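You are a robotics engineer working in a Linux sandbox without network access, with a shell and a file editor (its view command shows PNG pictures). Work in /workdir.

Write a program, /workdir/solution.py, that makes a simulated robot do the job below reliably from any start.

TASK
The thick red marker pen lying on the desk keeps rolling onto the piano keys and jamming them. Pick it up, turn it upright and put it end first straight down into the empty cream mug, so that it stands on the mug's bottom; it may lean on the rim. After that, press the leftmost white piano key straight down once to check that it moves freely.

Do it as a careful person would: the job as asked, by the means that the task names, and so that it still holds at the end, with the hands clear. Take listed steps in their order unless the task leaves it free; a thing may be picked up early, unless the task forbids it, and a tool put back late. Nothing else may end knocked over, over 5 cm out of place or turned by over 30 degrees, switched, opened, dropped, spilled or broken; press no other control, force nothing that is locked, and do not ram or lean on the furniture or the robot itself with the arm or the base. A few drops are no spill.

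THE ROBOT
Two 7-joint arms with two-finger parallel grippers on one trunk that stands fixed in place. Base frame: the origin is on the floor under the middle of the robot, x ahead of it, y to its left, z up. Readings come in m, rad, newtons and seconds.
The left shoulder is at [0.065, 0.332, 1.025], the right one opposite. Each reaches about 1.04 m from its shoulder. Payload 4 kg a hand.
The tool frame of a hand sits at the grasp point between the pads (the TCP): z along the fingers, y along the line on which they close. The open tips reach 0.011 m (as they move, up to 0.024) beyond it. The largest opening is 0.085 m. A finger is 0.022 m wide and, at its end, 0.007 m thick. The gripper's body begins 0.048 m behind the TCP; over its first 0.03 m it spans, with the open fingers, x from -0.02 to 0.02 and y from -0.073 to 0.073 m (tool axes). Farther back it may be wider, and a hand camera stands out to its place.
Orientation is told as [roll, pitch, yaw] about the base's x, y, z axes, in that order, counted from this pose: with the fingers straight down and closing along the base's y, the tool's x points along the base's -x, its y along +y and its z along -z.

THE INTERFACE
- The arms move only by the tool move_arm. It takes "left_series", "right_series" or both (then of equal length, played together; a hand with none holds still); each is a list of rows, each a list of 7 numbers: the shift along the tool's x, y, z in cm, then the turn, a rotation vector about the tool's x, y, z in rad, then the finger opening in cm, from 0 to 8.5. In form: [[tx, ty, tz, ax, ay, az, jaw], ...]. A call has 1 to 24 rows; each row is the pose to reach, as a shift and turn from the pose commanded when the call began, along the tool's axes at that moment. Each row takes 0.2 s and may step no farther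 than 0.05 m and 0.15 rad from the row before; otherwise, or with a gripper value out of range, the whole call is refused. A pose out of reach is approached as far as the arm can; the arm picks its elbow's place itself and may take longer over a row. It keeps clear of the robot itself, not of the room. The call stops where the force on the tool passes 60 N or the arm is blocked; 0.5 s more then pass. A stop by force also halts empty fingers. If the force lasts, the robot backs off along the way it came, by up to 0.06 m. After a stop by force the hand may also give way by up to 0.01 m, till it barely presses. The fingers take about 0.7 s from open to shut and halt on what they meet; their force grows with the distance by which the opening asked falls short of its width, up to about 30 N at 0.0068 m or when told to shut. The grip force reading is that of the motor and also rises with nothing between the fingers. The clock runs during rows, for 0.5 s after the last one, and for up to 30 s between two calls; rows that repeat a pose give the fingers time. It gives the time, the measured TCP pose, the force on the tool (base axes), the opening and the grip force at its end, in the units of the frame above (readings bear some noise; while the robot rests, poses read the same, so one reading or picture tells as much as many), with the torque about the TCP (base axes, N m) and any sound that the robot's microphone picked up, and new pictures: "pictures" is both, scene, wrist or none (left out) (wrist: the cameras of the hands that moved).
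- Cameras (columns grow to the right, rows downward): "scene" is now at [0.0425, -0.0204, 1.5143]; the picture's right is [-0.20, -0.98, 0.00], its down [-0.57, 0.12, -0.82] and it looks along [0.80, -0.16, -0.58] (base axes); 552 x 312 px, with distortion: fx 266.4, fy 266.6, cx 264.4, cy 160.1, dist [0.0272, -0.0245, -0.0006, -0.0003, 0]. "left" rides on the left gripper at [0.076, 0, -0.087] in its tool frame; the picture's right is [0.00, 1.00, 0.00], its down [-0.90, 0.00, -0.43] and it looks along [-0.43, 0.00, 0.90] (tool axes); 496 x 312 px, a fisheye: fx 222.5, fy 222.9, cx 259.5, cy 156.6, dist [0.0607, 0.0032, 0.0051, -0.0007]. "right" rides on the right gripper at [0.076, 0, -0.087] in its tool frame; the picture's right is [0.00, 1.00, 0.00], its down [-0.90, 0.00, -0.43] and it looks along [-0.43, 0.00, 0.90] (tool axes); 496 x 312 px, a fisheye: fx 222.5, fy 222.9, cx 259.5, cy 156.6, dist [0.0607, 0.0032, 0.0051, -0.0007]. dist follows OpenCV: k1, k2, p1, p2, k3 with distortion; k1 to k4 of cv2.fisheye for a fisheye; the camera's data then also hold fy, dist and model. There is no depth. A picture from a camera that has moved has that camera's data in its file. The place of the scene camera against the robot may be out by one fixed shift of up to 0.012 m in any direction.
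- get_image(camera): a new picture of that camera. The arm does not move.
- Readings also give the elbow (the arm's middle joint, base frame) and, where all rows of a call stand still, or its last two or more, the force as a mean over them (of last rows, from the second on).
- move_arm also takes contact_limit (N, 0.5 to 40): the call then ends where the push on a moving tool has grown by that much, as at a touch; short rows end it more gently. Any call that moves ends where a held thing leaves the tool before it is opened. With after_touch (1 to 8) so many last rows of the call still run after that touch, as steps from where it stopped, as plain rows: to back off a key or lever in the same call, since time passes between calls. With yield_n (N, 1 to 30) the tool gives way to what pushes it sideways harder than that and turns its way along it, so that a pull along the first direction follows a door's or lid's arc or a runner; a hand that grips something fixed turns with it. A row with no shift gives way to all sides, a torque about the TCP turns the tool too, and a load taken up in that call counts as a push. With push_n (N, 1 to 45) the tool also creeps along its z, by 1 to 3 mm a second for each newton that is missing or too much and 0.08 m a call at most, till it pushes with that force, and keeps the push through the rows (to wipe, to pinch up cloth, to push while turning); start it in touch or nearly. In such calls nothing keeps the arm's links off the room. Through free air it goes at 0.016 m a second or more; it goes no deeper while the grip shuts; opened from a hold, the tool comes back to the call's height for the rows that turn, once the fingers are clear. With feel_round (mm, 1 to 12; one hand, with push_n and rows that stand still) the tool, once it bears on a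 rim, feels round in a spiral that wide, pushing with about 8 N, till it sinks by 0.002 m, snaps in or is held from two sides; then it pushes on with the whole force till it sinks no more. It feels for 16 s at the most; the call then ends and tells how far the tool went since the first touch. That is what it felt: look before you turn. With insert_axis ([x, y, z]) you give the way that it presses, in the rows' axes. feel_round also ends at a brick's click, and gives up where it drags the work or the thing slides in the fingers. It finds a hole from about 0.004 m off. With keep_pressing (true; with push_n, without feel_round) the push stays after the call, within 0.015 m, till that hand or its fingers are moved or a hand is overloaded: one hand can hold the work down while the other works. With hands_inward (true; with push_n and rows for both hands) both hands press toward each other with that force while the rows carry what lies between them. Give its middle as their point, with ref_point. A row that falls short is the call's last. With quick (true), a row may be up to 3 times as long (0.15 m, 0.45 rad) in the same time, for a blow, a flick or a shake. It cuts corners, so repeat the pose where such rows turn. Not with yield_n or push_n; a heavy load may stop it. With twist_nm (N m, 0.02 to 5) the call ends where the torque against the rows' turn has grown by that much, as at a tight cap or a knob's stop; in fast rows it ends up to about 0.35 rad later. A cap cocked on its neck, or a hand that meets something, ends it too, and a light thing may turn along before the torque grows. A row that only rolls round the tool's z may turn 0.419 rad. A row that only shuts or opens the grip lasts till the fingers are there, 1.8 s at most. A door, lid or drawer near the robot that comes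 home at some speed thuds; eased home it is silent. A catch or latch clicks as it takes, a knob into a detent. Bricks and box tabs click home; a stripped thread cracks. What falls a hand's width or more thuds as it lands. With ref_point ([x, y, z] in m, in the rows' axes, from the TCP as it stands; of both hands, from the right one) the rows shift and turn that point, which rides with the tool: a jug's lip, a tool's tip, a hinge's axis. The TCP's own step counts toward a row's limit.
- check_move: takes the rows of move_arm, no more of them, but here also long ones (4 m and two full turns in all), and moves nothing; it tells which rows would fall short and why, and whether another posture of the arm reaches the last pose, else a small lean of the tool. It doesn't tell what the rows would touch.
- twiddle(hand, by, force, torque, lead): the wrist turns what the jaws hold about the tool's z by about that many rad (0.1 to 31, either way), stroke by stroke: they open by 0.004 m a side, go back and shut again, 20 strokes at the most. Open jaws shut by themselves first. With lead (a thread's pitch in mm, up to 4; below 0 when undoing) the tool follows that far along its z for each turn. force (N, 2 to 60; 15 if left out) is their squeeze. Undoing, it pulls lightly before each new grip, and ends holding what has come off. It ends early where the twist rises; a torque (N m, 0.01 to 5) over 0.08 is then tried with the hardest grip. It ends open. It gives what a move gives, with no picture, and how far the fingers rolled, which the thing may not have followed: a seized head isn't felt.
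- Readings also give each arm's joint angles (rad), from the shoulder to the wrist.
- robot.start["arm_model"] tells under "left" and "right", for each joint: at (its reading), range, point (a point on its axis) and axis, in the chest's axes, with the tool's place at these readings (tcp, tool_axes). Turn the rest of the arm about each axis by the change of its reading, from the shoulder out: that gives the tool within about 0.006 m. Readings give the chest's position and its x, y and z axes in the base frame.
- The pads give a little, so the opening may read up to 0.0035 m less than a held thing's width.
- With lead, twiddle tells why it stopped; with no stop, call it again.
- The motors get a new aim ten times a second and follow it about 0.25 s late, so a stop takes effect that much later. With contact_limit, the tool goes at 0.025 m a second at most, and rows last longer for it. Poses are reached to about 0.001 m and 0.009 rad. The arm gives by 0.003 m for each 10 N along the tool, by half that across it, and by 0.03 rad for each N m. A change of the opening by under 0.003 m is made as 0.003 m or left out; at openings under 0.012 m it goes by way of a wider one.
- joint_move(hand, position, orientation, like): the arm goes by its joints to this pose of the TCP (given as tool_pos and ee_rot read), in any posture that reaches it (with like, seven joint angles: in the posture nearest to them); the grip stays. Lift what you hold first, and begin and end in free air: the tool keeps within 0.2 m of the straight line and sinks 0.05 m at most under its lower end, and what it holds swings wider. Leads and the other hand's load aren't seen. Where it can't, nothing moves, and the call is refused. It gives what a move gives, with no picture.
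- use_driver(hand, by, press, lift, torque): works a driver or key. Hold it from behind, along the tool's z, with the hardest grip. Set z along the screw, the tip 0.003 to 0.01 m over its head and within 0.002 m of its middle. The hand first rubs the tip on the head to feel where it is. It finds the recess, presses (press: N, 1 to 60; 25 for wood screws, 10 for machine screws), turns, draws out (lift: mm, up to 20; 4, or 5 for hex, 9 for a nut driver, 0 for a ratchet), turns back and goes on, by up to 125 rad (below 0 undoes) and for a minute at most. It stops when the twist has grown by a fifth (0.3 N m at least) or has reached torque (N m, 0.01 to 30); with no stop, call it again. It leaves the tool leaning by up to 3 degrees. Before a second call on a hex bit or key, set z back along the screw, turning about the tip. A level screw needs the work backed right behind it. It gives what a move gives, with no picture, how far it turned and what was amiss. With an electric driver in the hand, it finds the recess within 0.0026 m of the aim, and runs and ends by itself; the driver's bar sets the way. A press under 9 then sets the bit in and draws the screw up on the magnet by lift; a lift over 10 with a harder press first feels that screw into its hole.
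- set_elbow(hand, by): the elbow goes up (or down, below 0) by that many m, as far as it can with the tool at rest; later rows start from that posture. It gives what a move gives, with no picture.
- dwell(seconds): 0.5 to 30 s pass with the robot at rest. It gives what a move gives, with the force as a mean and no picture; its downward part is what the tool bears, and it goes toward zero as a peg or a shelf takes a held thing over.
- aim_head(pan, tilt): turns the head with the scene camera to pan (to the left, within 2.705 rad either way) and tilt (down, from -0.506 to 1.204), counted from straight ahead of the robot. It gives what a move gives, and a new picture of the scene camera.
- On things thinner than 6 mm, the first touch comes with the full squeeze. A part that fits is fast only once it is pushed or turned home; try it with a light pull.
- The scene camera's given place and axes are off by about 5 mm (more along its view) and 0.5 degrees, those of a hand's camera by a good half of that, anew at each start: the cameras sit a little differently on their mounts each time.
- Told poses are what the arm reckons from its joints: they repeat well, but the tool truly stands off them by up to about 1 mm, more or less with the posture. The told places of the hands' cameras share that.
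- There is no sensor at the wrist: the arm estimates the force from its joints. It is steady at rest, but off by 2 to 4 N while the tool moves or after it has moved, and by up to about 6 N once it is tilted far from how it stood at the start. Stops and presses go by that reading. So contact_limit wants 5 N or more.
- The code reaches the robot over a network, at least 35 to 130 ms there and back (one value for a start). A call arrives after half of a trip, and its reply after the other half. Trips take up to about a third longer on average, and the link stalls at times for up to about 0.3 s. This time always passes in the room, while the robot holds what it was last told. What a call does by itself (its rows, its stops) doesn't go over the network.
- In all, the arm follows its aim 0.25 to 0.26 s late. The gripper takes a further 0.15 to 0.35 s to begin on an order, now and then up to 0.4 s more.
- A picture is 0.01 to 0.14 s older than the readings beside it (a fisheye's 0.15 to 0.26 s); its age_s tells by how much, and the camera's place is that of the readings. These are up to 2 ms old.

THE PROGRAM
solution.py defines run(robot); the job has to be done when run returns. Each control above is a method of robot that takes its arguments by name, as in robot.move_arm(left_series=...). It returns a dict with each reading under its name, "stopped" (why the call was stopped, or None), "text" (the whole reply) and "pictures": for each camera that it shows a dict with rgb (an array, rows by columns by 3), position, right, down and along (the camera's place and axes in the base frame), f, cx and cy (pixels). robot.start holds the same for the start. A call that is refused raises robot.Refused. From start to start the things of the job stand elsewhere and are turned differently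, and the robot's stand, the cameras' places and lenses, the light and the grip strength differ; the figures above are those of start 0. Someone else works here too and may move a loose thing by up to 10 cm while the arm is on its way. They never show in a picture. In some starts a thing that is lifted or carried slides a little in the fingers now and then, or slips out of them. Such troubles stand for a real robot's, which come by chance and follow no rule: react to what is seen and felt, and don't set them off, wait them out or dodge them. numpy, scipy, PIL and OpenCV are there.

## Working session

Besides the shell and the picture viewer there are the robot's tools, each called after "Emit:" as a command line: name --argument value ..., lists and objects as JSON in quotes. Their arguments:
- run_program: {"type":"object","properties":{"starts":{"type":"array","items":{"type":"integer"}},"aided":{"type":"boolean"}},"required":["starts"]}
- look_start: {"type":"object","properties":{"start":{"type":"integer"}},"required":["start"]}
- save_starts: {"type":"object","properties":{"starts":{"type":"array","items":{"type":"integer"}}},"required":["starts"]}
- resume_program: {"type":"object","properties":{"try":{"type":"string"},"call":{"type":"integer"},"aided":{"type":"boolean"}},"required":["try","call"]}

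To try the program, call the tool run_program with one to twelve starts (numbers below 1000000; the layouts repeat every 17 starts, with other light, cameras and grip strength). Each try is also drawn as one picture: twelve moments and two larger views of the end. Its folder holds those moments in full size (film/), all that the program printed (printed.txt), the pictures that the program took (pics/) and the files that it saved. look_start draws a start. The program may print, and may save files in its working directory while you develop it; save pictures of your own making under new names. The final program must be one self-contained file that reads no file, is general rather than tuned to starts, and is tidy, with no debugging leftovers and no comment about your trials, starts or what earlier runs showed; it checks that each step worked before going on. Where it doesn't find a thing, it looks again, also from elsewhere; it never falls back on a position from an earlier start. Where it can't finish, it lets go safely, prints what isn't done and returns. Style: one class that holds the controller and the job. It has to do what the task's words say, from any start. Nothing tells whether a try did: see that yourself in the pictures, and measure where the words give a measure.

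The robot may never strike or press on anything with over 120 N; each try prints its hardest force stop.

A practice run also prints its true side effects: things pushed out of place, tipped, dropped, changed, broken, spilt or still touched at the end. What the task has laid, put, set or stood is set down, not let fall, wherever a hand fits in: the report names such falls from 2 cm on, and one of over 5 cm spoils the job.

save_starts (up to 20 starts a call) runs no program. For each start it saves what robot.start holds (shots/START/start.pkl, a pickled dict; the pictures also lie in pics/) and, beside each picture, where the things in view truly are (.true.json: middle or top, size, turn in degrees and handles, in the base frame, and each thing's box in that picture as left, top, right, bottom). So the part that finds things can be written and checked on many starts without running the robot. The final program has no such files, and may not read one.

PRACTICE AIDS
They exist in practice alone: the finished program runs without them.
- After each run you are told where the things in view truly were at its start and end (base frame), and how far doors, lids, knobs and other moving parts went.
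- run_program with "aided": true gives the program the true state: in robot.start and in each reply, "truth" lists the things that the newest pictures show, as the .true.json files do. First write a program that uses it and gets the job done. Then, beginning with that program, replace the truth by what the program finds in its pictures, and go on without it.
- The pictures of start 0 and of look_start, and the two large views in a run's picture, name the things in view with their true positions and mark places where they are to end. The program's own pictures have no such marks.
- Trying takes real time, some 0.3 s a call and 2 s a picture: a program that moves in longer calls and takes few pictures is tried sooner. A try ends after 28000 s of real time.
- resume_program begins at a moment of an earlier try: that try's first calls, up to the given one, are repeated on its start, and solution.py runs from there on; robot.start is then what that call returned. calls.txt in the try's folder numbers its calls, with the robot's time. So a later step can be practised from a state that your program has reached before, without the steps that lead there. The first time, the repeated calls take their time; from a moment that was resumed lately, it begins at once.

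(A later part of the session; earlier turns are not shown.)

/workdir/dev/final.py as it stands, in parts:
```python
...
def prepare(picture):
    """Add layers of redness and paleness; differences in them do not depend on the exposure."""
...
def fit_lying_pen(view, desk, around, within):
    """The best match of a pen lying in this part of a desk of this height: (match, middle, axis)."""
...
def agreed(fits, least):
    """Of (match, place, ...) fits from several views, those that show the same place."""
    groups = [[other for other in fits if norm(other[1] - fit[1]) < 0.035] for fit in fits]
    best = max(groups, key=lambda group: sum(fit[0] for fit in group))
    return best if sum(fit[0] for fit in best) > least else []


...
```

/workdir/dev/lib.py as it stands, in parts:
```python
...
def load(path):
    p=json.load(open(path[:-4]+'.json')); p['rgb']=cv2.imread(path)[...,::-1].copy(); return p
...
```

Emit:
run_program --starts '[2015,2016,2017,2018,2019,2020,2021,2022]'

```text
start 2015: the program ran to its end; ended at 126 s after 60 calls; force stops 0; side effects: none; picture: runs/025_start2015/film.png
truly, at the start (base frame, m): marker pen middle [0.646, 0.107, 0.939], turned -41.0 degrees; mug middle [0.858, 0.181, 0.977], turned 81.0 degrees; bottom c piano key middle [0.474, -0.082, 0.869], turned to -0.0 degrees (shut 0.0, open 4.0); bottom d piano key middle [0.474, -0.107, 0.869], turned to -0.0 degrees (shut 0.0, open 4.0); bottom e piano key middle [0.474, -0.133, 0.869], turned to -0.0 degrees (shut 0.0, open 4.0); bottom f piano key middle [0.473, -0.152, 0.869], turned to -0.0 degrees (shut 0.0, open 4.0); bottom c sharp piano key middle [0.51, -0.093, 0.878], turned to -0.0 degrees (shut 0.0, open 4.0); bottom d sharp piano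 key middle [0.51, -0.121, 0.878], turned to -0.0 degrees (shut 0.0, open 4.0); bottom g piano key middle [0.472, -0.177, 0.869], turned to -0.0 degrees (shut 0.0, open 4.0); bottom f sharp piano key middle [0.51, -0.163, 0.878], turned to -0.0 degrees (shut 0.0, open 4.0); modulation wheel middle [0.498, -0.039, 0.874], turned to 0.0 degrees (shut 0.0, open 40.0); pitch wheel middle [0.498, -0.004, 0.874], turned to 0.0 degrees (shut 0.0, open 40.0); bottom a piano key middle [0.472, -0.202, 0.869], turned to -0.0 degrees (shut 0.0, open 4.0); bottom g sharp piano key middle [0.51, -0.189, 0.878], turned to -0.0 degrees (shut 0.0, open 4.0); bottom b piano key middle [0.473, -0.227, 0.869], turned to -0.0 degrees (shut 0.0, open 4.0); bottom a sharp piano key middle [0.51, -0.216, 0.878], turned to -0.0 degrees (shut 0.0, open 4.0)
truly, at the end (base frame, m): marker pen middle [0.857, 0.165, 1.004], turned -17.0 degrees; mug middle [0.858, 0.181, 0.977], turned 81.0 degrees; bottom c piano key middle [0.474, -0.082, 0.869], turned to -0.0 degrees (shut 0.0, open 4.0); low c sharp piano key middle [0.51, -0.258, 0.878], turned to -0.0 degrees (shut 0.0, open 4.0); low d sharp piano key middle [0.51, -0.285, 0.878], turned to -0.0 degrees (shut 0.0, open 4.0); bottom a sharp piano key middle [0.51, -0.216, 0.878], turned to -0.0 degrees (shut 0.0, open 4.0); low f sharp piano key middle [0.51, -0.327, 0.878], turned to -0.0 degrees (shut 0.0, open 4.0); low d piano key middle [0.474, -0.271, 0.869], turned to -0.0 degrees (shut 0.0, open 4.0); low c piano key middle [0.474, -0.246, 0.869], turned to -0.0 degrees (shut 0.0, open 4.0); low e piano key middle [0.474, -0.297, 0.869], turned to -0.0 degrees (shut 0.0, open 4.0); bottom b piano key middle [0.473, -0.227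, 0.869], turned to -0.0 degrees (shut 0.0, open 4.0); bottom g sharp piano key middle [0.51, -0.189, 0.878], turned to -0.0 degrees (shut 0.0, open 4.0); low f piano key middle [0.473, -0.316, 0.869], turned to -0.0 degrees (shut 0.0, open 4.0); low g sharp piano key middle [0.51, -0.353, 0.878], turned to -0.0 degrees (shut 0.0, open 4.0); bottom a piano key middle [0.472, -0.202, 0.869], turned to -0.0 degrees (shut 0.0, open 4.0); low g piano key middle [0.472, -0.341, 0.869], turned to -0.0 degrees (shut 0.0, open 4.0)
truly, parts that move: bottom c piano key turns from 0 (shut) to 4 (open) degrees: -0 at the start, -0 to 3.7 on the way, -0 at the end; bottom d piano key turns from 0 (shut) to 4 (open) degrees: -0 at the start, -0 to -0 on the way, -0 at the end; bottom e piano key turns from 0 (shut) to 4 (open) degrees: -0 at the start, -0 to -0 on the way, -0 at the end; bottom f piano key turns from 0 (shut) to 4 (open) degrees: -0 at the start, -0 to -0 on the way, -0 at the end; bottom c sharp piano key turns from 0 (shut) to 4 (open) degrees: -0 at the start, -0 to -0 on the way, -0 at the end; bottom d sharp piano key turns from 0 (shut) to 4 (open) degrees: -0 at the start, -0 to -0 on the way, -0 at the end; bottom g piano key turns from 0 (shut) to 4 (open) degrees: -0 at the start, -0 to -0 on the way, -0 at the end; bottom f sharp piano key turns from 0 (shut) to 4 (open) degrees: -0 at the start, -0 to -0 on the way, -0 at the end
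Done: the pen is in the mug and the key moves.

start 2016: the program ran to its end; ended at 166 s after 78 calls; force stops 0; side effects: none; picture: runs/025_start2016/film.png
truly, at the start (base frame, m): marker pen middle [0.649, 0.189, 0.939], turned -175.0 degrees; mug middle [0.795, 0.191, 0.977], turned -121.0 degrees; bottom c piano key middle [0.524, -0.032, 0.869], turned to -0.0 degrees (shut 0.0, open 4.0); bottom f piano key middle [0.523, -0.102, 0.869], turned to -0.0 degrees (shut 0.0, open 4.0); bottom e piano key middle [0.524, -0.083, 0.869], turned to -0.0 degrees (shut 0.0, open 4.0); bottom d piano key middle [0.524, -0.057, 0.869], turned to -0.0 degrees (shut 0.0, open 4.0); bottom g piano key middle [0.522, -0.127, 0.869], turned to -0.0 degrees (shut 0.0, open 4.0); bottom a piano key middle [0.522, -0.152, 0.869], turned to -0.0 degrees (shut 0.0, open 4.0); bottom d sharp piano key middle [0.56, -0.071, 0.878], turned to -0.0 degrees (shut 0.0, open 4.0); bottom f sharp piano key middle [0.56, -0.113, 0.878], turned to -0.0 degrees (shut 0.0, open 4.0); bottom b piano key middle [0.523, -0.177, 0.869], turned to -0.0 degrees (shut 0.0, open 4.0); bottom c sharp piano key middle [0.56, -0.043, 0.878], turned to -0.0 degrees (shut 0.0, open 4.0); bottom g sharp piano key middle [0.56, -0.139, 0.878], turned to -0.0 degrees (shut 0.0, open 4.0); low c piano key middle [0.524, -0.196, 0.869], turned to -0.0 degrees (shut 0.0, open 4.0); bottom a sharp piano key middle [0.56, -0.166, 0.878], turned to -0.0 degrees (shut 0.0, open 4.0); modulation wheel middle [0.548, 0.011, 0.874], turned to 0.0 degrees (shut 0.0, open 40.0)
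truly, at the end (base frame, m): marker pen middle [0.809, 0.2, 1.004], turned 44.0 degrees; mug middle [0.795, 0.191, 0.977], turned -121.0 degrees; bottom c piano key middle [0.524, -0.032, 0.869], turned to -0.0 degrees (shut 0.0, open 4.0); low f sharp piano key middle [0.56, -0.277, 0.878], turned to -0.0 degrees (shut 0.0, open 4.0); low f piano key middle [0.523, -0.266, 0.869], turned to -0.0 degrees (shut 0.0, open 4.0); low g sharp piano key middle [0.56, -0.303, 0.878], turned to -0.0 degrees (shut 0.0, open 4.0); low d sharp piano key middle [0.56, -0.235, 0.878], turned to -0.0 degrees (shut 0.0, open 4.0); low g piano key middle [0.522, -0.291, 0.869], turned to -0.0 degrees (shut 0.0, open 4.0); low e piano key middle [0.524, -0.247, 0.869], turned to -0.0 degrees (shut 0.0, open 4.0); low a piano key middle [0.522, -0.316, 0.869], turned to -0.0 degrees (shut 0.0, open 4.0); low d piano key middle [0.524, -0.221, 0.869], turned to -0.0 degrees (shut 0.0, open 4.0); low a sharp piano key middle [0.56, -0.33, 0.878], turned to -0.0 degrees (shut 0.0, open 4.0); low c sharp piano key middle [0.56, -0.208, 0.878], turned to -0.0 degrees (shut 0.0, open 4.0); low b piano key middle [0.523, -0.341, 0.869], turned to -0.0 degrees (shut 0.0, open 4.0); low c piano key middle [0.524, -0.196, 0.869], turned to -0.0 degrees (shut 0.0, open 4.0); middle c piano key middle [0.524, -0.36, 0.869], turned to -0.0 degrees (shut 0.0, open 4.0)
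truly, parts that move: bottom c piano key turns from 0 (shut) to 4 (open) degrees: -0 at the start, -0 to 3.7 on the way, -0 at the end; bottom f piano key turns from 0 (shut) to 4 (open) degrees: -0 at the start, -0 to -0 on the way, -0 at the end; bottom e piano key turns from 0 (shut) to 4 (open) degrees: -0 at the start, -0 to -0 on the way, -0 at the end; bottom d piano key turns from 0 (shut) to 4 (open) degrees: -0 at the start, -0 to -0 on the way, -0 at the end; bottom g piano key turns from 0 (shut) to 4 (open) degrees: -0 at the start, -0 to -0 on the way, -0 at the end; bottom a piano key turns from 0 (shut) to 4 (open) degrees: -0 at the start, -0 to -0 on the way, -0 at the end; bottom d sharp piano key turns from 0 (shut) to 4 (open) degrees: -0 at the start, -0 to -0 on the way, -0 at the end; bottom f sharp piano key turns from 0 (shut) to 4 (open) degrees: -0 at the start, -0 to -0 on the way, -0 at the end
Starting on the pen again: the pen does not lie where it was seen.
Done: the pen is in the mug and the key moves.

start 2017: the program ran to its end; ended at 170 s after 77 calls; force stops 0; side effects: none; picture: runs/025_start2017/film.png
truly, at the start (base frame, m): marker pen middle [0.656, 0.195, 0.939], turned -89.0 degrees; mug middle [0.936, 0.2, 0.977], turned 11.0 degrees; bottom c piano key middle [0.574, -0.032, 0.869], turned to -0.0 degrees (shut 0.0, open 4.0); bottom f piano key middle [0.573, -0.102, 0.869], turned to -0.0 degrees (shut 0.0, open 4.0); bottom e piano key middle [0.574, -0.083, 0.869], turned to -0.0 degrees (shut 0.0, open 4.0); bottom g piano key middle [0.572, -0.127, 0.869], turned to -0.0 degrees (shut 0.0, open 4.0); bottom d piano key middle [0.574, -0.057, 0.869], turned to -0.0 degrees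 (shut 0.0, open 4.0); bottom a piano key middle [0.572, -0.152, 0.869], turned to -0.0 degrees (shut 0.0, open 4.0); bottom b piano key middle [0.573, -0.177, 0.869], turned to -0.0 degrees (shut 0.0, open 4.0); bottom d sharp piano key middle [0.61, -0.071, 0.878], turned to -0.0 degrees (shut 0.0, open 4.0); bottom f sharp piano key middle [0.61, -0.113, 0.878], turned to -0.0 degrees (shut 0.0, open 4.0); low c piano key middle [0.574, -0.196, 0.869], turned to -0.0 degrees (shut 0.0, open 4.0); bottom c sharp piano key middle [0.61, -0.043, 0.878], turned to -0.0 degrees (shut 0.0, open 4.0); bottom g sharp piano key middle [0.61, -0.139, 0.878], turned to -0.0 degrees (shut 0.0, open 4.0); bottom a sharp piano key middle [0.61, -0.166, 0.878], turned to -0.0 degrees (shut 0.0, open 4.0); low d piano key middle [0.574, -0.221, 0.869], turned to -0.0 degrees (shut 0.0, open 4.0)
truly, at the end (base frame, m): marker pen middle [0.913, 0.202, 1.004], turned 128.0 degrees; mug middle [0.936, 0.2, 0.977], turned 11.0 degrees; bottom c piano key middle [0.574, -0.032, 0.869], turned to -0.0 degrees (shut 0.0, open 4.0); low f piano key middle [0.573, -0.266, 0.869], turned to -0.0 degrees (shut 0.0, open 4.0); low g piano key middle [0.572, -0.291, 0.869], turned to -0.0 degrees (shut 0.0, open 4.0); low e piano key middle [0.574, -0.247, 0.869], turned to -0.0 degrees (shut 0.0, open 4.0); low a piano key middle [0.572, -0.316, 0.869], turned to -0.0 degrees (shut 0.0, open 4.0); low d piano key middle [0.574, -0.221, 0.869], turned to -0.0 degrees (shut 0.0, open 4.0); low f sharp piano key middle [0.61, -0.277, 0.878], turned to -0.0 degrees (shut 0.0, open 4.0); low g sharp piano key middle [0.61, -0.303, 0.878], turned to -0.0 degrees (shut 0.0, open 4.0); low d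 sharp piano key middle [0.61, -0.235, 0.878], turned to -0.0 degrees (shut 0.0, open 4.0); low b piano key middle [0.573, -0.341, 0.869], turned to -0.0 degrees (shut 0.0, open 4.0); low c piano key middle [0.574, -0.196, 0.869], turned to -0.0 degrees (shut 0.0, open 4.0); low a sharp piano key middle [0.61, -0.33, 0.878], turned to -0.0 degrees (shut 0.0, open 4.0); low c sharp piano key middle [0.61, -0.208, 0.878], turned to -0.0 degrees (shut 0.0, open 4.0); middle c piano key middle [0.574, -0.36, 0.869], turned to -0.0 degrees (shut 0.0, open 4.0)
truly, parts that move: bottom c piano key turns from 0 (shut) to 4 (open) degrees: -0 at the start, -0 to 3.7 on the way, -0 at the end; bottom f piano key turns from 0 (shut) to 4 (open) degrees: -0 at the start, -0 to -0 on the way, -0 at the end; bottom e piano key turns from 0 (shut) to 4 (open) degrees: -0 at the start, -0 to -0 on the way, -0 at the end; bottom g piano key turns from 0 (shut) to 4 (open) degrees: -0 at the start, -0 to -0 on the way, -0 at the end; bottom d piano key turns from 0 (shut) to 4 (open) degrees: -0 at the start, -0 to -0 on the way, -0 at the end; bottom a piano key turns from 0 (shut) to 4 (open) degrees: -0 at the start, -0 to -0 on the way, -0 at the end; bottom b piano key turns from 0 (shut) to 4 (open) degrees: -0 at the start, -0 to -0 on the way, -0 at the end; bottom d sharp piano key turns from 0 (shut) to 4 (open) degrees: -0 at the start, -0 to -0 on the way, -0 at the end
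Starting on the pen again: the pen does not lie where it was seen.
Done: the pen is in the mug and the key moves.

start 2018: the program ran to its end; ended at 130 s after 61 calls; force stops 0; side effects: none; picture: runs/025_start2018/film.png
truly, at the start (base frame, m): marker pen middle [0.644, 0.198, 0.939], turned 35.0 degrees; mug middle [0.968, 0.134, 0.977], turned 62.0 degrees; bottom c piano key middle [0.574, -0.082, 0.869], turned to -0.0 degrees (shut 0.0, open 4.0); bottom f piano key middle [0.573, -0.152, 0.869], turned to -0.0 degrees (shut 0.0, open 4.0); bottom e piano key middle [0.574, -0.133, 0.869], turned to -0.0 degrees (shut 0.0, open 4.0); bottom d piano key middle [0.574, -0.107, 0.869], turned to -0.0 degrees (shut 0.0, open 4.0); bottom g piano key middle [0.572, -0.177, 0.869], turned to -0.0 degrees (shut 0.0, open 4.0); bottom a piano key middle [0.572, -0.202, 0.869], turned to -0.0 degrees (shut 0.0, open 4.0); bottom b piano key middle [0.573, -0.227, 0.869], turned to -0.0 degrees (shut 0.0, open 4.0); bottom d sharp piano key middle [0.61, -0.121, 0.878], turned to -0.0 degrees (shut 0.0, open 4.0); bottom f sharp piano key middle [0.61, -0.163, 0.878], turned to -0.0 degrees (shut 0.0, open 4.0); bottom c sharp piano key middle [0.61, -0.093, 0.878], turned to -0.0 degrees (shut 0.0, open 4.0); low c piano key middle [0.574, -0.246, 0.869], turned to -0.0 degrees (shut 0.0, open 4.0); bottom g sharp piano key middle [0.61, -0.189, 0.878], turned to -0.0 degrees (shut 0.0, open 4.0); modulation wheel middle [0.598, -0.039, 0.874], turned to 0.0 degrees (shut 0.0, open 40.0); bottom a sharp piano key middle [0.61, -0.216, 0.878], turned to -0.0 degrees (shut 0.0, open 4.0)
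truly, at the end (base frame, m): marker pen middle [0.967, 0.125, 1.004], turned -19.0 degrees; mug middle [0.968, 0.134, 0.977], turned 62.0 degrees; bottom c piano key middle [0.574, -0.082, 0.869], turned to -0.0 degrees (shut 0.0, open 4.0); low d piano key middle [0.574, -0.271, 0.869], turned to -0.0 degrees (shut 0.0, open 4.0); low c piano key middle [0.574, -0.246, 0.869], turned to -0.0 degrees (shut 0.0, open 4.0); low e piano key middle [0.574, -0.297, 0.869], turned to -0.0 degrees (shut 0.0, open 4.0); bottom b piano key middle [0.573, -0.227, 0.869], turned to -0.0 degrees (shut 0.0, open 4.0); low f piano key middle [0.573, -0.316, 0.869], turned to -0.0 degrees (shut 0.0, open 4.0); low c sharp piano key middle [0.61, -0.258, 0.878], turned to -0.0 degrees (shut 0.0, open 4.0); low d sharp piano key middle [0.61, -0.285, 0.878], turned to -0.0 degrees (shut 0.0, open 4.0); bottom a piano key middle [0.572, -0.202, 0.869], turned to -0.0 degrees (shut 0.0, open 4.0); low g piano key middle [0.572, -0.341, 0.869], turned to -0.0 degrees (shut 0.0, open 4.0); bottom a sharp piano key middle [0.61, -0.216, 0.878], turned to -0.0 degrees (shut 0.0, open 4.0); low f sharp piano key middle [0.61, -0.327, 0.878], turned to -0.0 degrees (shut 0.0, open 4.0); bottom g piano key middle [0.573, -0.177, 0.869], turned to -0.0 degrees (shut 0.0, open 4.0); low a piano key middle [0.572, -0.366, 0.869], turned to -0.0 degrees (shut 0.0, open 4.0)
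truly, parts that move: bottom c piano key turns from 0 (shut) to 4 (open) degrees: -0 at the start, -0 to 3.7 on the way, -0 at the end; bottom f piano key turns from 0 (shut) to 4 (open) degrees: -0 at the start, -0 to -0 on the way, -0 at the end; bottom e piano key turns from 0 (shut) to 4 (open) degrees: -0 at the start, -0 to -0 on the way, -0 at the end; bottom d piano key turns from 0 (shut) to 4 (open) degrees: -0 at the start, -0 to -0 on the way, -0 at the end; bottom g piano key turns from 0 (shut) to 4 (open) degrees: -0 at the start, -0 to -0 on the way, -0 at the end; bottom a piano key turns from 0 (shut) to 4 (open) degrees: -0 at the start, -0 to -0 on the way, -0 at the end; bottom b piano key turns from 0 (shut) to 4 (open) degrees: -0 at the start, -0 to -0 on the way, -0 at the end; bottom d sharp piano key turns from 0 (shut) to 4 (open) degrees: -0 at the start, -0 to -0 on the way, -0 at the end
Done: the pen is in the mug and the key moves.

start 2019: the program ran to its end; ended at 133 s after 64 calls; force stops 0; side effects: none; picture: runs/025_start2019/film.png
truly, at the start (base frame, m): marker pen middle [0.572, 0.093, 0.939], turned -99.0 degrees; mug middle [0.857, 0.088, 0.977], turned -125.0 degrees; bottom c piano key middle [0.524, -0.132, 0.869], turned to -0.0 degrees (shut 0.0, open 4.0); bottom d piano key middle [0.524, -0.157, 0.869], turned to -0.0 degrees (shut 0.0, open 4.0); bottom e piano key middle [0.524, -0.183, 0.869], turned to -0.0 degrees (shut 0.0, open 4.0); bottom f piano key middle [0.523, -0.202, 0.869], turned to -0.0 degrees (shut 0.0, open 4.0); bottom g piano key middle [0.522, -0.227, 0.869], turned to -0.0 degrees (shut 0.0, open 4.0); bottom c sharp piano key middle [0.56, -0.143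, 0.878], turned to -0.0 degrees (shut 0.0, open 4.0); bottom d sharp piano key middle [0.56, -0.171, 0.878], turned to -0.0 degrees (shut 0.0, open 4.0); modulation wheel middle [0.548, -0.089, 0.874], turned to 0.0 degrees (shut 0.0, open 40.0); bottom a piano key middle [0.522, -0.252, 0.869], turned to -0.0 degrees (shut 0.0, open 4.0); bottom f sharp piano key middle [0.56, -0.213, 0.878], turned to -0.0 degrees (shut 0.0, open 4.0); pitch wheel middle [0.548, -0.054, 0.874], turned to 0.0 degrees (shut 0.0, open 40.0); bottom b piano key middle [0.523, -0.277, 0.869], turned to -0.0 degrees (shut 0.0, open 4.0); bottom g sharp piano key middle [0.56, -0.239, 0.878], turned to -0.0 degrees (shut 0.0, open 4.0); low c piano key middle [0.524, -0.296, 0.869], turned to -0.0 degrees (shut 0.0, open 4.0)
truly, at the end (base frame, m): marker pen middle [0.87, 0.102, 1.004], turned -13.0 degrees; mug middle [0.857, 0.088, 0.977], turned -125.0 degrees; bottom c piano key middle [0.524, -0.132, 0.869], turned to -0.0 degrees (shut 0.0, open 4.0); bottom a sharp piano key middle [0.56, -0.266, 0.878], turned to -0.0 degrees (shut 0.0, open 4.0); bottom b piano key middle [0.523, -0.277, 0.869], turned to -0.0 degrees (shut 0.0, open 4.0); bottom g sharp piano key middle [0.56, -0.239, 0.878], turned to -0.0 degrees (shut 0.0, open 4.0); bottom a piano key middle [0.522, -0.252, 0.869], turned to -0.0 degrees (shut 0.0, open 4.0); low c sharp piano key middle [0.56, -0.308, 0.878], turned to -0.0 degrees (shut 0.0, open 4.0); low c piano key middle [0.524, -0.296, 0.869], turned to -0.0 degrees (shut 0.0, open 4.0); bottom g piano key middle [0.522, -0.227, 0.869], turned to -0.0 degrees (shut 0.0, open 4.0); bottom f sharp piano key middle [0.56, -0.213, 0.878], turned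 to -0.0 degrees (shut 0.0, open 4.0); low d piano key middle [0.524, -0.321, 0.869], turned to -0.0 degrees (shut 0.0, open 4.0); low d sharp piano key middle [0.56, -0.335, 0.878], turned to -0.0 degrees (shut 0.0, open 4.0); bottom f piano key middle [0.523, -0.202, 0.869], turned to -0.0 degrees (shut 0.0, open 4.0); low e piano key middle [0.524, -0.347, 0.869], turned to -0.0 degrees (shut 0.0, open 4.0); bottom e piano key middle [0.524, -0.183, 0.869], turned to -0.0 degrees (shut 0.0, open 4.0)
truly, parts that move: bottom c piano key turns from 0 (shut) to 4 (open) degrees: -0 at the start, -0 to 3.7 on the way, -0 at the end; bottom d piano key turns from 0 (shut) to 4 (open) degrees: -0 at the start, -0 to -0 on the way, -0 at the end; bottom e piano key turns from 0 (shut) to 4 (open) degrees: -0 at the start, -0 to -0 on the way, -0 at the end; bottom f piano key turns from 0 (shut) to 4 (open) degrees: -0 at the start, -0 to -0 on the way, -0 at the end; bottom g piano key turns from 0 (shut) to 4 (open) degrees: -0 at the start, -0 to -0 on the way, -0 at the end; bottom c sharp piano key turns from 0 (shut) to 4 (open) degrees: -0 at the start, -0 to -0 on the way, -0 at the end; bottom d sharp piano key turns from 0 (shut) to 4 (open) degrees: -0 at the start, -0 to -0 on the way, -0 at the end; modulation wheel turns from 0 (shut) to 40 (open) degrees: 0 at the start, 0 to 0 on the way, 0 at the end
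Done: the pen is in the mug and the key moves.

start 2020: the program ran to its end; ended at 169 s after 73 calls; force stops 0; side effects: none; picture: runs/025_start2020/film.png
truly, at the start (base frame, m): marker pen middle [0.669, 0.171, 0.939], turned 161.0 degrees; mug middle [0.785, 0.044, 0.977], turned -178.0 degrees; bottom c piano key middle [0.574, -0.132, 0.869], turned to -0.0 degrees (shut 0.0, open 4.0); bottom d piano key middle [0.574, -0.157, 0.869], turned to -0.0 degrees (shut 0.0, open 4.0); bottom e piano key middle [0.574, -0.183, 0.869], turned to -0.0 degrees (shut 0.0, open 4.0); bottom f piano key middle [0.573, -0.202, 0.869], turned to -0.0 degrees (shut 0.0, open 4.0); bottom g piano key middle [0.572, -0.227, 0.869], turned to -0.0 degrees (shut 0.0, open 4.0); bottom a piano key middle [0.572, -0.252, 0.869], turned to -0.0 degrees (shut 0.0, open 4.0); bottom c sharp piano key middle [0.61, -0.143, 0.878], turned to -0.0 degrees (shut 0.0, open 4.0); modulation wheel middle [0.598, -0.089, 0.874], turned to 0.0 degrees (shut 0.0, open 40.0); bottom d sharp piano key middle [0.61, -0.171, 0.878], turned to -0.0 degrees (shut 0.0, open 4.0); bottom f sharp piano key middle [0.61, -0.213, 0.878], turned to -0.0 degrees (shut 0.0, open 4.0); bottom b piano key middle [0.573, -0.277, 0.869], turned to -0.0 degrees (shut 0.0, open 4.0); pitch wheel middle [0.598, -0.054, 0.874], turned to 0.0 degrees (shut 0.0, open 40.0); bottom g sharp piano key middle [0.61, -0.239, 0.878], turned to -0.0 degrees (shut 0.0, open 4.0); low c piano key middle [0.574, -0.296, 0.869], turned to -0.0 degrees (shut 0.0, open 4.0)
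truly, at the end (base frame, m): marker pen middle [0.807, 0.046, 1.004], turned -19.0 degrees; mug middle [0.785, 0.044, 0.977], turned -178.0 degrees; bottom c piano key middle [0.574, -0.132, 0.869], turned to -0.0 degrees (shut 0.0, open 4.0); bottom b piano key middle [0.573, -0.277, 0.869], turned to -0.0 degrees (shut 0.0, open 4.0); bottom a piano key middle [0.572, -0.252, 0.869], turned to -0.0 degrees (shut 0.0, open 4.0); low c piano key middle [0.574, -0.296, 0.869], turned to -0.0 degrees (shut 0.0, open 4.0); bottom g piano key middle [0.572, -0.227, 0.869], turned to -0.0 degrees (shut 0.0, open 4.0); low d piano key middle [0.574, -0.321, 0.869], turned to -0.0 degrees (shut 0.0, open 4.0); bottom a sharp piano key middle [0.61, -0.266, 0.878], turned to -0.0 degrees (shut 0.0, open 4.0); bottom g sharp piano key middle [0.61, -0.239, 0.878], turned to -0.0 degrees (shut 0.0, open 4.0); low c sharp piano key middle [0.61, -0.308, 0.878], turned to -0.0 degrees (shut 0.0, open 4.0); bottom f piano key middle [0.573, -0.202, 0.869], turned to -0.0 degrees (shut 0.0, open 4.0); bottom f sharp piano key middle [0.61, -0.213, 0.878], turned to -0.0 degrees (shut 0.0, open 4.0); low e piano key middle [0.574, -0.347, 0.869], turned to -0.0 degrees (shut 0.0, open 4.0); low d sharp piano key middle [0.61, -0.335, 0.878], turned to -0.0 degrees (shut 0.0, open 4.0); bottom e piano key middle [0.574, -0.183, 0.869], turned to -0.0 degrees (shut 0.0, open 4.0)
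truly, parts that move: bottom c piano key turns from 0 (shut) to 4 (open) degrees: -0 at the start, -0 to 3.7 on the way, -0 at the end; bottom d piano key turns from 0 (shut) to 4 (open) degrees: -0 at the start, -0 to -0 on the way, -0 at the end; bottom e piano key turns from 0 (shut) to 4 (open) degrees: -0 at the start, -0 to -0 on the way, -0 at the end; bottom f piano key turns from 0 (shut) to 4 (open) degrees: -0 at the start, -0 to -0 on the way, -0 at the end; bottom g piano key turns from 0 (shut) to 4 (open) degrees: -0 at the start, -0 to -0 on the way, -0 at the end; bottom a piano key turns from 0 (shut) to 4 (open) degrees: -0 at the start, -0 to -0 on the way, -0 at the end; bottom c sharp piano key turns from 0 (shut) to 4 (open) degrees: -0 at the start, -0 to -0 on the way, -0 at the end; modulation wheel turns from 0 (shut) to 40 (open) degrees: 0 at the start, 0 to 0 on the way, 0 at the end
Starting on the pen again: the pen does not lie where it was seen.
Done: the pen is in the mug and the key moves.

start 2021: the program ran to its end; ended at 126 s after 59 calls; force stops 0; side effects: none; picture: runs/025_start2021/film.png
truly, at the start (base frame, m): marker pen middle [0.851, 0.221, 0.939], turned -14.0 degrees; mug middle [0.808, 0.11, 0.977], turned -112.0 degrees; bottom c piano key middle [0.574, -0.082, 0.869], turned to -0.0 degrees (shut 0.0, open 4.0); bottom d piano key middle [0.574, -0.107, 0.869], turned to -0.0 degrees (shut 0.0, open 4.0); bottom e piano key middle [0.574, -0.133, 0.869], turned to -0.0 degrees (shut 0.0, open 4.0); bottom f piano key middle [0.573, -0.152, 0.869], turned to -0.0 degrees (shut 0.0, open 4.0); modulation wheel middle [0.598, -0.039, 0.874], turned to 0.0 degrees (shut 0.0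, open 40.0); bottom g piano key middle [0.572, -0.177, 0.869], turned to -0.0 degrees (shut 0.0, open 4.0); bottom c sharp piano key middle [0.61, -0.093, 0.878], turned to -0.0 degrees (shut 0.0, open 4.0); bottom d sharp piano key middle [0.61, -0.121, 0.878], turned to -0.0 degrees (shut 0.0, open 4.0); pitch wheel middle [0.598, -0.004, 0.874], turned to 0.0 degrees (shut 0.0, open 40.0); bottom a piano key middle [0.572, -0.202, 0.869], turned to -0.0 degrees (shut 0.0, open 4.0); bottom f sharp piano key middle [0.61, -0.163, 0.878], turned to -0.0 degrees (shut 0.0, open 4.0); bottom b piano key middle [0.573, -0.227, 0.869], turned to -0.0 degrees (shut 0.0, open 4.0); bottom g sharp piano key middle [0.61, -0.189, 0.878], turned to -0.0 degrees (shut 0.0, open 4.0); low c piano key middle [0.574, -0.246, 0.869], turned to -0.0 degrees (shut 0.0, open 4.0)
truly, at the end (base frame, m): marker pen middle [0.818, 0.131, 1.004], turned -21.0 degrees; mug middle [0.808, 0.11, 0.977], turned -112.0 degrees; bottom c piano key middle [0.574, -0.082, 0.869], turned to -0.0 degrees (shut 0.0, open 4.0); low d piano key middle [0.574, -0.271, 0.869], turned to -0.0 degrees (shut 0.0, open 4.0); low c piano key middle [0.574, -0.246, 0.869], turned to -0.0 degrees (shut 0.0, open 4.0); low e piano key middle [0.574, -0.297, 0.869], turned to -0.0 degrees (shut 0.0, open 4.0); bottom b piano key middle [0.573, -0.227, 0.869], turned to -0.0 degrees (shut 0.0, open 4.0); low f piano key middle [0.573, -0.316, 0.869], turned to -0.0 degrees (shut 0.0, open 4.0); low c sharp piano key middle [0.61, -0.258, 0.878], turned to -0.0 degrees (shut 0.0, open 4.0); low d sharp piano key middle [0.61, -0.285, 0.878], turned to -0.0 degrees (shut 0.0, open 4.0); bottom a piano key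 middle [0.572, -0.202, 0.869], turned to -0.0 degrees (shut 0.0, open 4.0); low g piano key middle [0.572, -0.341, 0.869], turned to -0.0 degrees (shut 0.0, open 4.0); bottom a sharp piano key middle [0.61, -0.216, 0.878], turned to -0.0 degrees (shut 0.0, open 4.0); low f sharp piano key middle [0.61, -0.327, 0.878], turned to -0.0 degrees (shut 0.0, open 4.0); bottom g piano key middle [0.572, -0.177, 0.869], turned to -0.0 degrees (shut 0.0, open 4.0); low a piano key middle [0.572, -0.366, 0.869], turned to -0.0 degrees (shut 0.0, open 4.0)
truly, parts that move: bottom c piano key turns from 0 (shut) to 4 (open) degrees: -0 at the start, -0 to 3.7 on the way, -0 at the end; bottom d piano key turns from 0 (shut) to 4 (open) degrees: -0 at the start, -0 to -0 on the way, -0 at the end; bottom e piano key turns from 0 (shut) to 4 (open) degrees: -0 at the start, -0 to -0 on the way, -0 at the end; bottom f piano key turns from 0 (shut) to 4 (open) degrees: -0 at the start, -0 to -0 on the way, -0 at the end; modulation wheel turns from 0 (shut) to 40 (open) degrees: 0 at the start, 0 to 0 on the way, 0 at the end; bottom g piano key turns from 0 (shut) to 4 (open) degrees: -0 at the start, -0 to -0 on the way, -0 at the end; bottom c sharp piano key turns from 0 (shut) to 4 (open) degrees: -0 at the start, -0 to -0 on the way, -0 at the end; bottom d sharp piano key turns from 0 (shut) to 4 (open) degrees: -0 at the start, -0 to -0 on the way, -0 at the end
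Done: the pen is in the mug and the key moves.

start 2022: the program ran to its end; ended at 255 s after 133 calls; force stops 0; side effects: none; picture: runs/025_start2022/film.png
truly, at the start (base frame, m): marker pen middle [0.645, 0.162, 0.939], turned 172.0 degrees; mug middle [0.863, 0.182, 0.977], turned 71.0 degrees; bottom c piano key middle [0.524, -0.032, 0.869], turned to -0.0 degrees (shut 0.0, open 4.0); bottom g piano key middle [0.522, -0.127, 0.869], turned to -0.0 degrees (shut 0.0, open 4.0); bottom f piano key middle [0.523, -0.102, 0.869], turned to -0.0 degrees (shut 0.0, open 4.0); bottom a piano key middle [0.522, -0.152, 0.869], turned to -0.0 degrees (shut 0.0, open 4.0); bottom e piano key middle [0.524, -0.083, 0.869], turned to -0.0 degrees (shut 0.0, open 4.0); bottom b piano key middle [0.523, -0.177, 0.869], turned to -0.0 degrees (shut 0.0, open 4.0); bottom d piano key middle [0.524, -0.057, 0.869], turned to -0.0 degrees (shut 0.0, open 4.0); low c piano key middle [0.524, -0.196, 0.869], turned to -0.0 degrees (shut 0.0, open 4.0); bottom f sharp piano key middle [0.56, -0.113, 0.878], turned to -0.0 degrees (shut 0.0, open 4.0); bottom g sharp piano key middle [0.56, -0.139, 0.878], turned to -0.0 degrees (shut 0.0, open 4.0); bottom d sharp piano key middle [0.56, -0.071, 0.878], turned to -0.0 degrees (shut 0.0, open 4.0); bottom a sharp piano key middle [0.56, -0.166, 0.878], turned to -0.0 degrees (shut 0.0, open 4.0); low d piano key middle [0.524, -0.221, 0.869], turned to -0.0 degrees (shut 0.0, open 4.0); bottom c sharp piano key middle [0.56, -0.043, 0.878], turned to -0.0 degrees (shut 0.0, open 4.0)
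truly, at the end (base frame, m): marker pen middle [0.863, 0.164, 1.004], turned 44.0 degrees; mug middle [0.863, 0.182, 0.977], turned 71.0 degrees; bottom c piano key middle [0.524, -0.032, 0.869], turned to -0.0 degrees (shut 0.0, open 4.0); low f sharp piano key middle [0.56, -0.277, 0.878], turned to -0.0 degrees (shut 0.0, open 4.0); low f piano key middle [0.523, -0.266, 0.869], turned to -0.0 degrees (shut 0.0, open 4.0); low g sharp piano key middle [0.56, -0.303, 0.878], turned to -0.0 degrees (shut 0.0, open 4.0); low d sharp piano key middle [0.56, -0.235, 0.878], turned to -0.0 degrees (shut 0.0, open 4.0); low g piano key middle [0.522, -0.291, 0.869], turned to -0.0 degrees (shut 0.0, open 4.0); low e piano key middle [0.524, -0.247, 0.869], turned to -0.0 degrees (shut 0.0, open 4.0); low a piano key middle [0.522, -0.316, 0.869], turned to -0.0 degrees (shut 0.0, open 4.0); low d piano key middle [0.524, -0.221, 0.869], turned to -0.0 degrees (shut 0.0, open 4.0); low a sharp piano key middle [0.56, -0.33, 0.878], turned to -0.0 degrees (shut 0.0, open 4.0); low c sharp piano key middle [0.56, -0.208, 0.878], turned to -0.0 degrees (shut 0.0, open 4.0); low b piano key middle [0.523, -0.341, 0.869], turned to -0.0 degrees (shut 0.0, open 4.0); low c piano key middle [0.524, -0.196, 0.869], turned to -0.0 degrees (shut 0.0, open 4.0); middle c piano key middle [0.524, -0.36, 0.869], turned to -0.0 degrees (shut 0.0, open 4.0)
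truly, parts that move: bottom c piano key turns from 0 (shut) to 4 (open) degrees: -0 at the start, -0 to 3.7 on the way, -0 at the end; bottom g piano key turns from 0 (shut) to 4 (open) degrees: -0 at the start, -0 to -0 on the way, -0 at the end; bottom f piano key turns from 0 (shut) to 4 (open) degrees: -0 at the start, -0 to -0 on the way, -0 at the end; bottom a piano key turns from 0 (shut) to 4 (open) degrees: -0 at the start, -0 to -0 on the way, -0 at the end; bottom e piano key turns from 0 (shut) to 4 (open) degrees: -0 at the start, -0 to -0 on the way, -0 at the end; bottom b piano key turns from 0 (shut) to 4 (open) degrees: -0 at the start, -0 to -0 on the way, -0 at the end; bottom d piano key turns from 0 (shut) to 4 (open) degrees: -0 at the start, -0 to -0 on the way, -0 at the end; low c piano key turns from 0 (shut) to 4 (open) degrees: -0 at the start, -0 to -0 on the way, -0 at the end
Starting on the pen again: the pen has left the fingers.
Starting on the pen again: the pen has left the fingers.
Starting on the pen again: the pen does not lie where it was seen.
Done: the pen is in the mug and the key moves.
```

```bash
cd /workdir/dev; cat > t_relook.py <<'E'
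import glob,os,numpy as np
import final as F, lib
np.set_printoptions(precision=3,suppress=True)
for run in ['024_start2007','024_start2011','024_start2012','025_start2016','025_start2017','025_start2020','025_start2022']:
    fs=sorted(glob.glob(f'/workdir/runs/{run}/pics/*.png'))[3:]
    print(run)
    for a,b,c in zip(fs,fs[1:],fs[2:]):
        if a.endswith('left.png') and b.endswith('scene.png') and c.endswith('right.png') and int(os.path.basename(c)[:3])-int(os.path.basename(a)[:3])==2:
            vs=[F.prepare(lib.load(x)) for x in (a,b,c)]
            fits=F.agreed([F.fit_lying_pen(v,0.93,np.array([0.065,0.332,1.025]),1.0) for v in vs],1.25*F.PEN_MATCH)
            if fits:
                m,p,ax=max(fits,key=lambda f:f[0]); print('  survey',os.path.basename(a)[:3],round(m,2),p,round(np.degrees(np.arctan2(ax[1],ax[0]))))
E
python3 t_relook.py; cat ../runs/025_start2022/calls.txt | tr '\n' ';' | cut -c1-2600; ls ../runs/025_start2022/pics | grep png | tr '\n' ' '
```

```text
024_start2007
  survey 005 0.69 [0.642 0.089 0.939] 141
  survey 020 0.67 [0.635 0.175 0.939] 141
  survey 069 0.37 [ 1.019 -0.019  0.939] -5
024_start2011
  survey 006 0.63 [0.649 0.17  0.939] -108
  survey 021 0.67 [0.694 0.231 0.939] -106
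024_start2012
  survey 005 0.64 [0.602 0.11  0.939] 63
  survey 020 0.67 [0.629 0.202 0.939] 64
025_start2016
  survey 005 0.58 [0.648 0.187 0.939] -176
  survey 026 0.64 [0.666 0.244 0.939] 177
025_start2017
  survey 005 0.75 [0.659 0.194 0.939] -90
  survey 026 0.71 [0.72  0.177 0.939] -86
025_start2020
  survey 005 0.64 [0.667 0.167 0.939] 162
  survey 020 0.62 [0.715 0.15  0.939] 158
025_start2022
  survey 005 0.61 [0.646 0.163 0.939] 171
  survey 038 0.68 [0.719 0.136 0.939] -142
  survey 072 0.67 [0.717 0.133 0.939] -141
  survey 093 0.62 [0.702 0.225 0.939] 177
1 8.3 s joint_move;2 13.2 s joint_move;3 14.4 s aim_head;4 14.6 s get_image;5 14.7 s get_image;6 14.8 s get_image;7 31.0 s joint_move;8 32.4 s move_arm;9 32.5 s get_image;10 33.6 s move_arm;11 33.7 s get_image;12 34.6 s move_arm;13 40.2 s move_arm;14 42.5 s move_arm;15 43.6 s move_arm;16 43.7 s get_image;17 44.6 s move_arm;18 46.6 s move_arm;19 48.2 s move_arm;20 48.4 s get_image;21 48.5 s get_image;22 53.4 s move_arm;23 54.8 s move_arm;24 56.4 s move_arm;25 62.6 s joint_move;26 62.7 s get_image;27 64.1 s joint_move;28 64.2 s get_image;29 68.3 s joint_move;30 69.4 s aim_head;31 69.5 s get_image;32 69.6 s get_image;33 69.7 s get_image;34 78.0 s joint_move;35 79.4 s move_arm;36 79.5 s get_image;37 80.7 s move_arm;38 80.8 s get_image;39 81.7 s move_arm;40 87.1 s move_arm;41 89.0 s move_arm;42 90.0 s move_arm;43 90.1 s get_image;44 91.0 s move_arm;45 93.0 s move_arm;46 94.7 s move_arm;47 94.8 s get_image;48 94.9 s get_image;49 96.7 s move_arm;50 98.9 s move_arm;51 100.5 s move_arm;52 107.1 s joint_move;53 107.2 s get_image;54 108.5 s joint_move;55 108.6 s get_image;56 111.8 s joint_move;57 114.0 s joint_move;58 115.2 s aim_head;59 115.3 s get_image;60 115.5 s get_image;61 115.8 s get_image;62 123.6 s joint_move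;63 125.0 s move_arm;64 125.1 s get_image;65 126.4 s move_arm;66 126.5 s get_image;67 128.7 s joint_move;68 130.9 s move_arm;69 132.5 s move_arm;70 139.2 s joint_move;71 139.3 s get_image;72 140.5 s joint_move;73 140.6 s get_image;74 144.0 s joint_move;75 146.1 s joint_move;76 147.2 s aim_head;77 147.3 s get_image;78 147.4 s get_image;79 147.5 s get_image;80 158.1 s joint_move;81 160.0 s move_arm;82 160.1 s get_image;83 161.3 s move_arm;84 161.4 s get_image;85 162.3 s move_arm;86 167.8 s move_arm;87 169.9 s move_arm;88 171.0 s move_arm;89 171.1 s get_image;90 172.1 s move_arm;91 174.1 s move_arm;92 175.7 s move_arm;93 175.8 s get_image;94 175.9 s get_image;95 181.9 s move_arm;96 187.1 s move_arm;97 190.5 s joint_move;98 190.6 s get_image;99 190.7 s get_image;100 196.8 s move_arm;101 196.9 s get_image;102 197.0 s get_image;103 202.1 s move_arm;104 202.9 s move_arm;105 204.5 s move_arm;106 206.7 s move_arm;107 210.1 s joint_move;108 211.6 s move_arm;109 213.2 s move_arm;110 216.0 s joint_move;111 216.1 s get_image;112 217.4 s joint_move;113 217.5 s get_image;114 221.4 s joint_move;115 222.7 s aim_head;116 222.8 s get_image;117 222.9 s get_image;118 223.0 s get_image;119 228.3 s move_arm;120 233.2 s joint_move;121 233.2 s get_image;122 234.3 s move_arm;123 234.4 s get_image;124 236.7 s move_arm;125 236.8 s get_image;126 238.8 s move_arm;127 238.9 s get_im
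000_left.png 000_right.png 000_scene.png 004_scene.png 005_left.png 006_scene.png 007_right.png 011_left.png 013_left.png 019_left.png 024_scene.png 025_right.png 032_left.png 034_left.png 037_scene.png 038_left.png 039_scene.png 040_right.png 044_left.png 046_left.png 052_left.png 057_scene.png 058_right.png 065_left.png 067_left.png 071_scene.png 072_left.png 073_scene.png 074_right.png 078_left.png 080_left.png 087_left.png 089_left.png 092_scene.png 093_left.png 094_scene.png 095_right.png 099_left.png 101_left.png 107_left.png 111_scene.png 112_right.png 117_right.png 118_scene.png 120_right.png 121_scene.png 131_left.png 133_left.png 136_scene.png 137_left.png 138_scene.png 139_right.png 142_right.png 144_right.png 147_right.png 149_right.png 
```

View /workdir/runs/025_start2022/film.png

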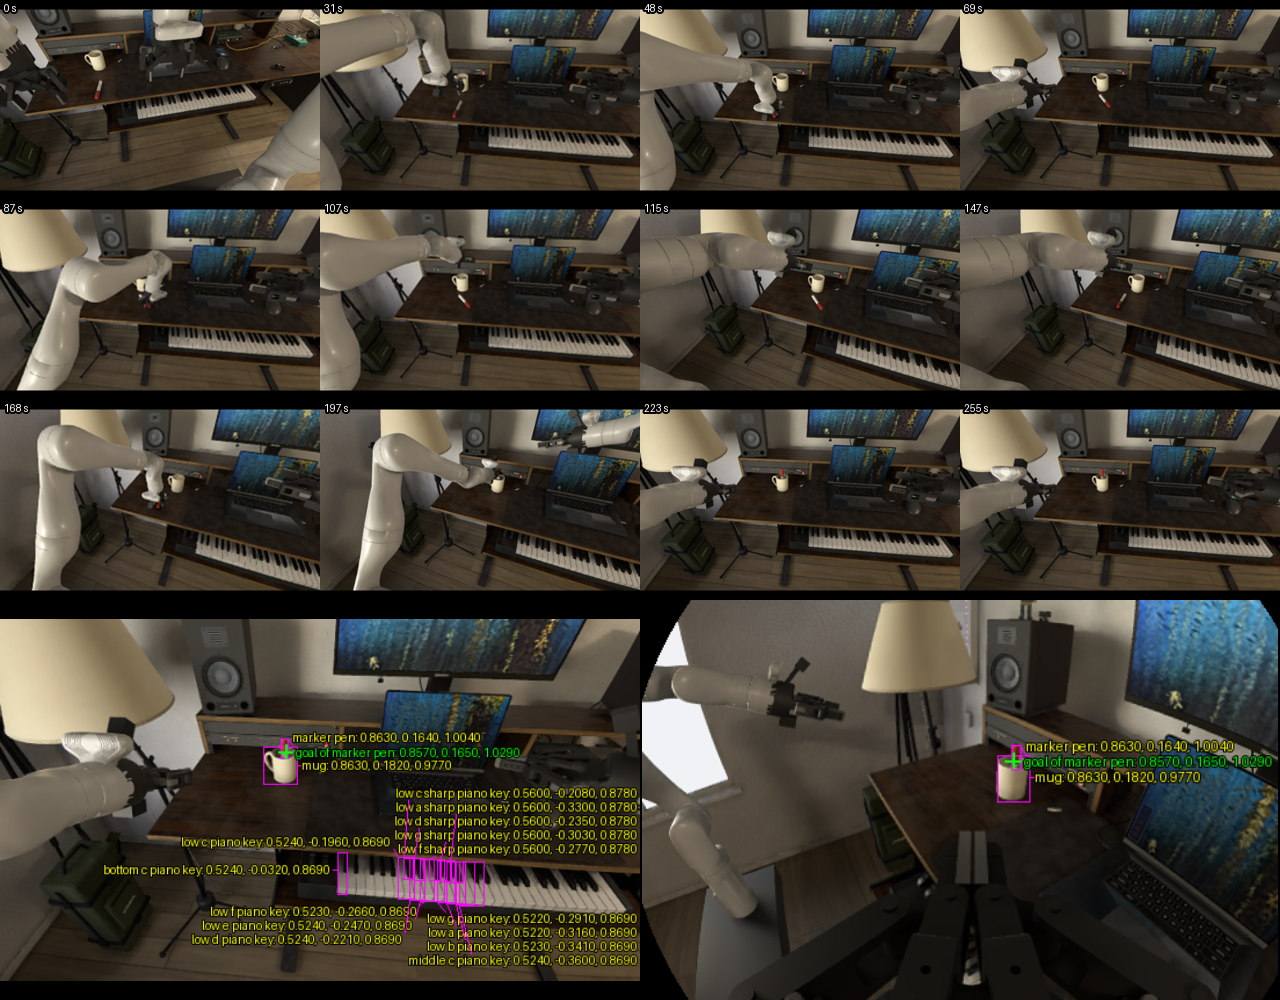

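```bash
cd /workdir; diff solution.py dev/final.py && diff solution.py runs/025_start2022/solution.py && echo "same as the tested file"; python3 -m py_compile solution.py && echo compiles; grep -nE "open\(|pickle|truth|imwrite|savez|sys\.path" solution.py; grep -c "^class " solution.py; wc -l solution.py
```

```text
same as the tested file
compiles
1
870 solution.py
```

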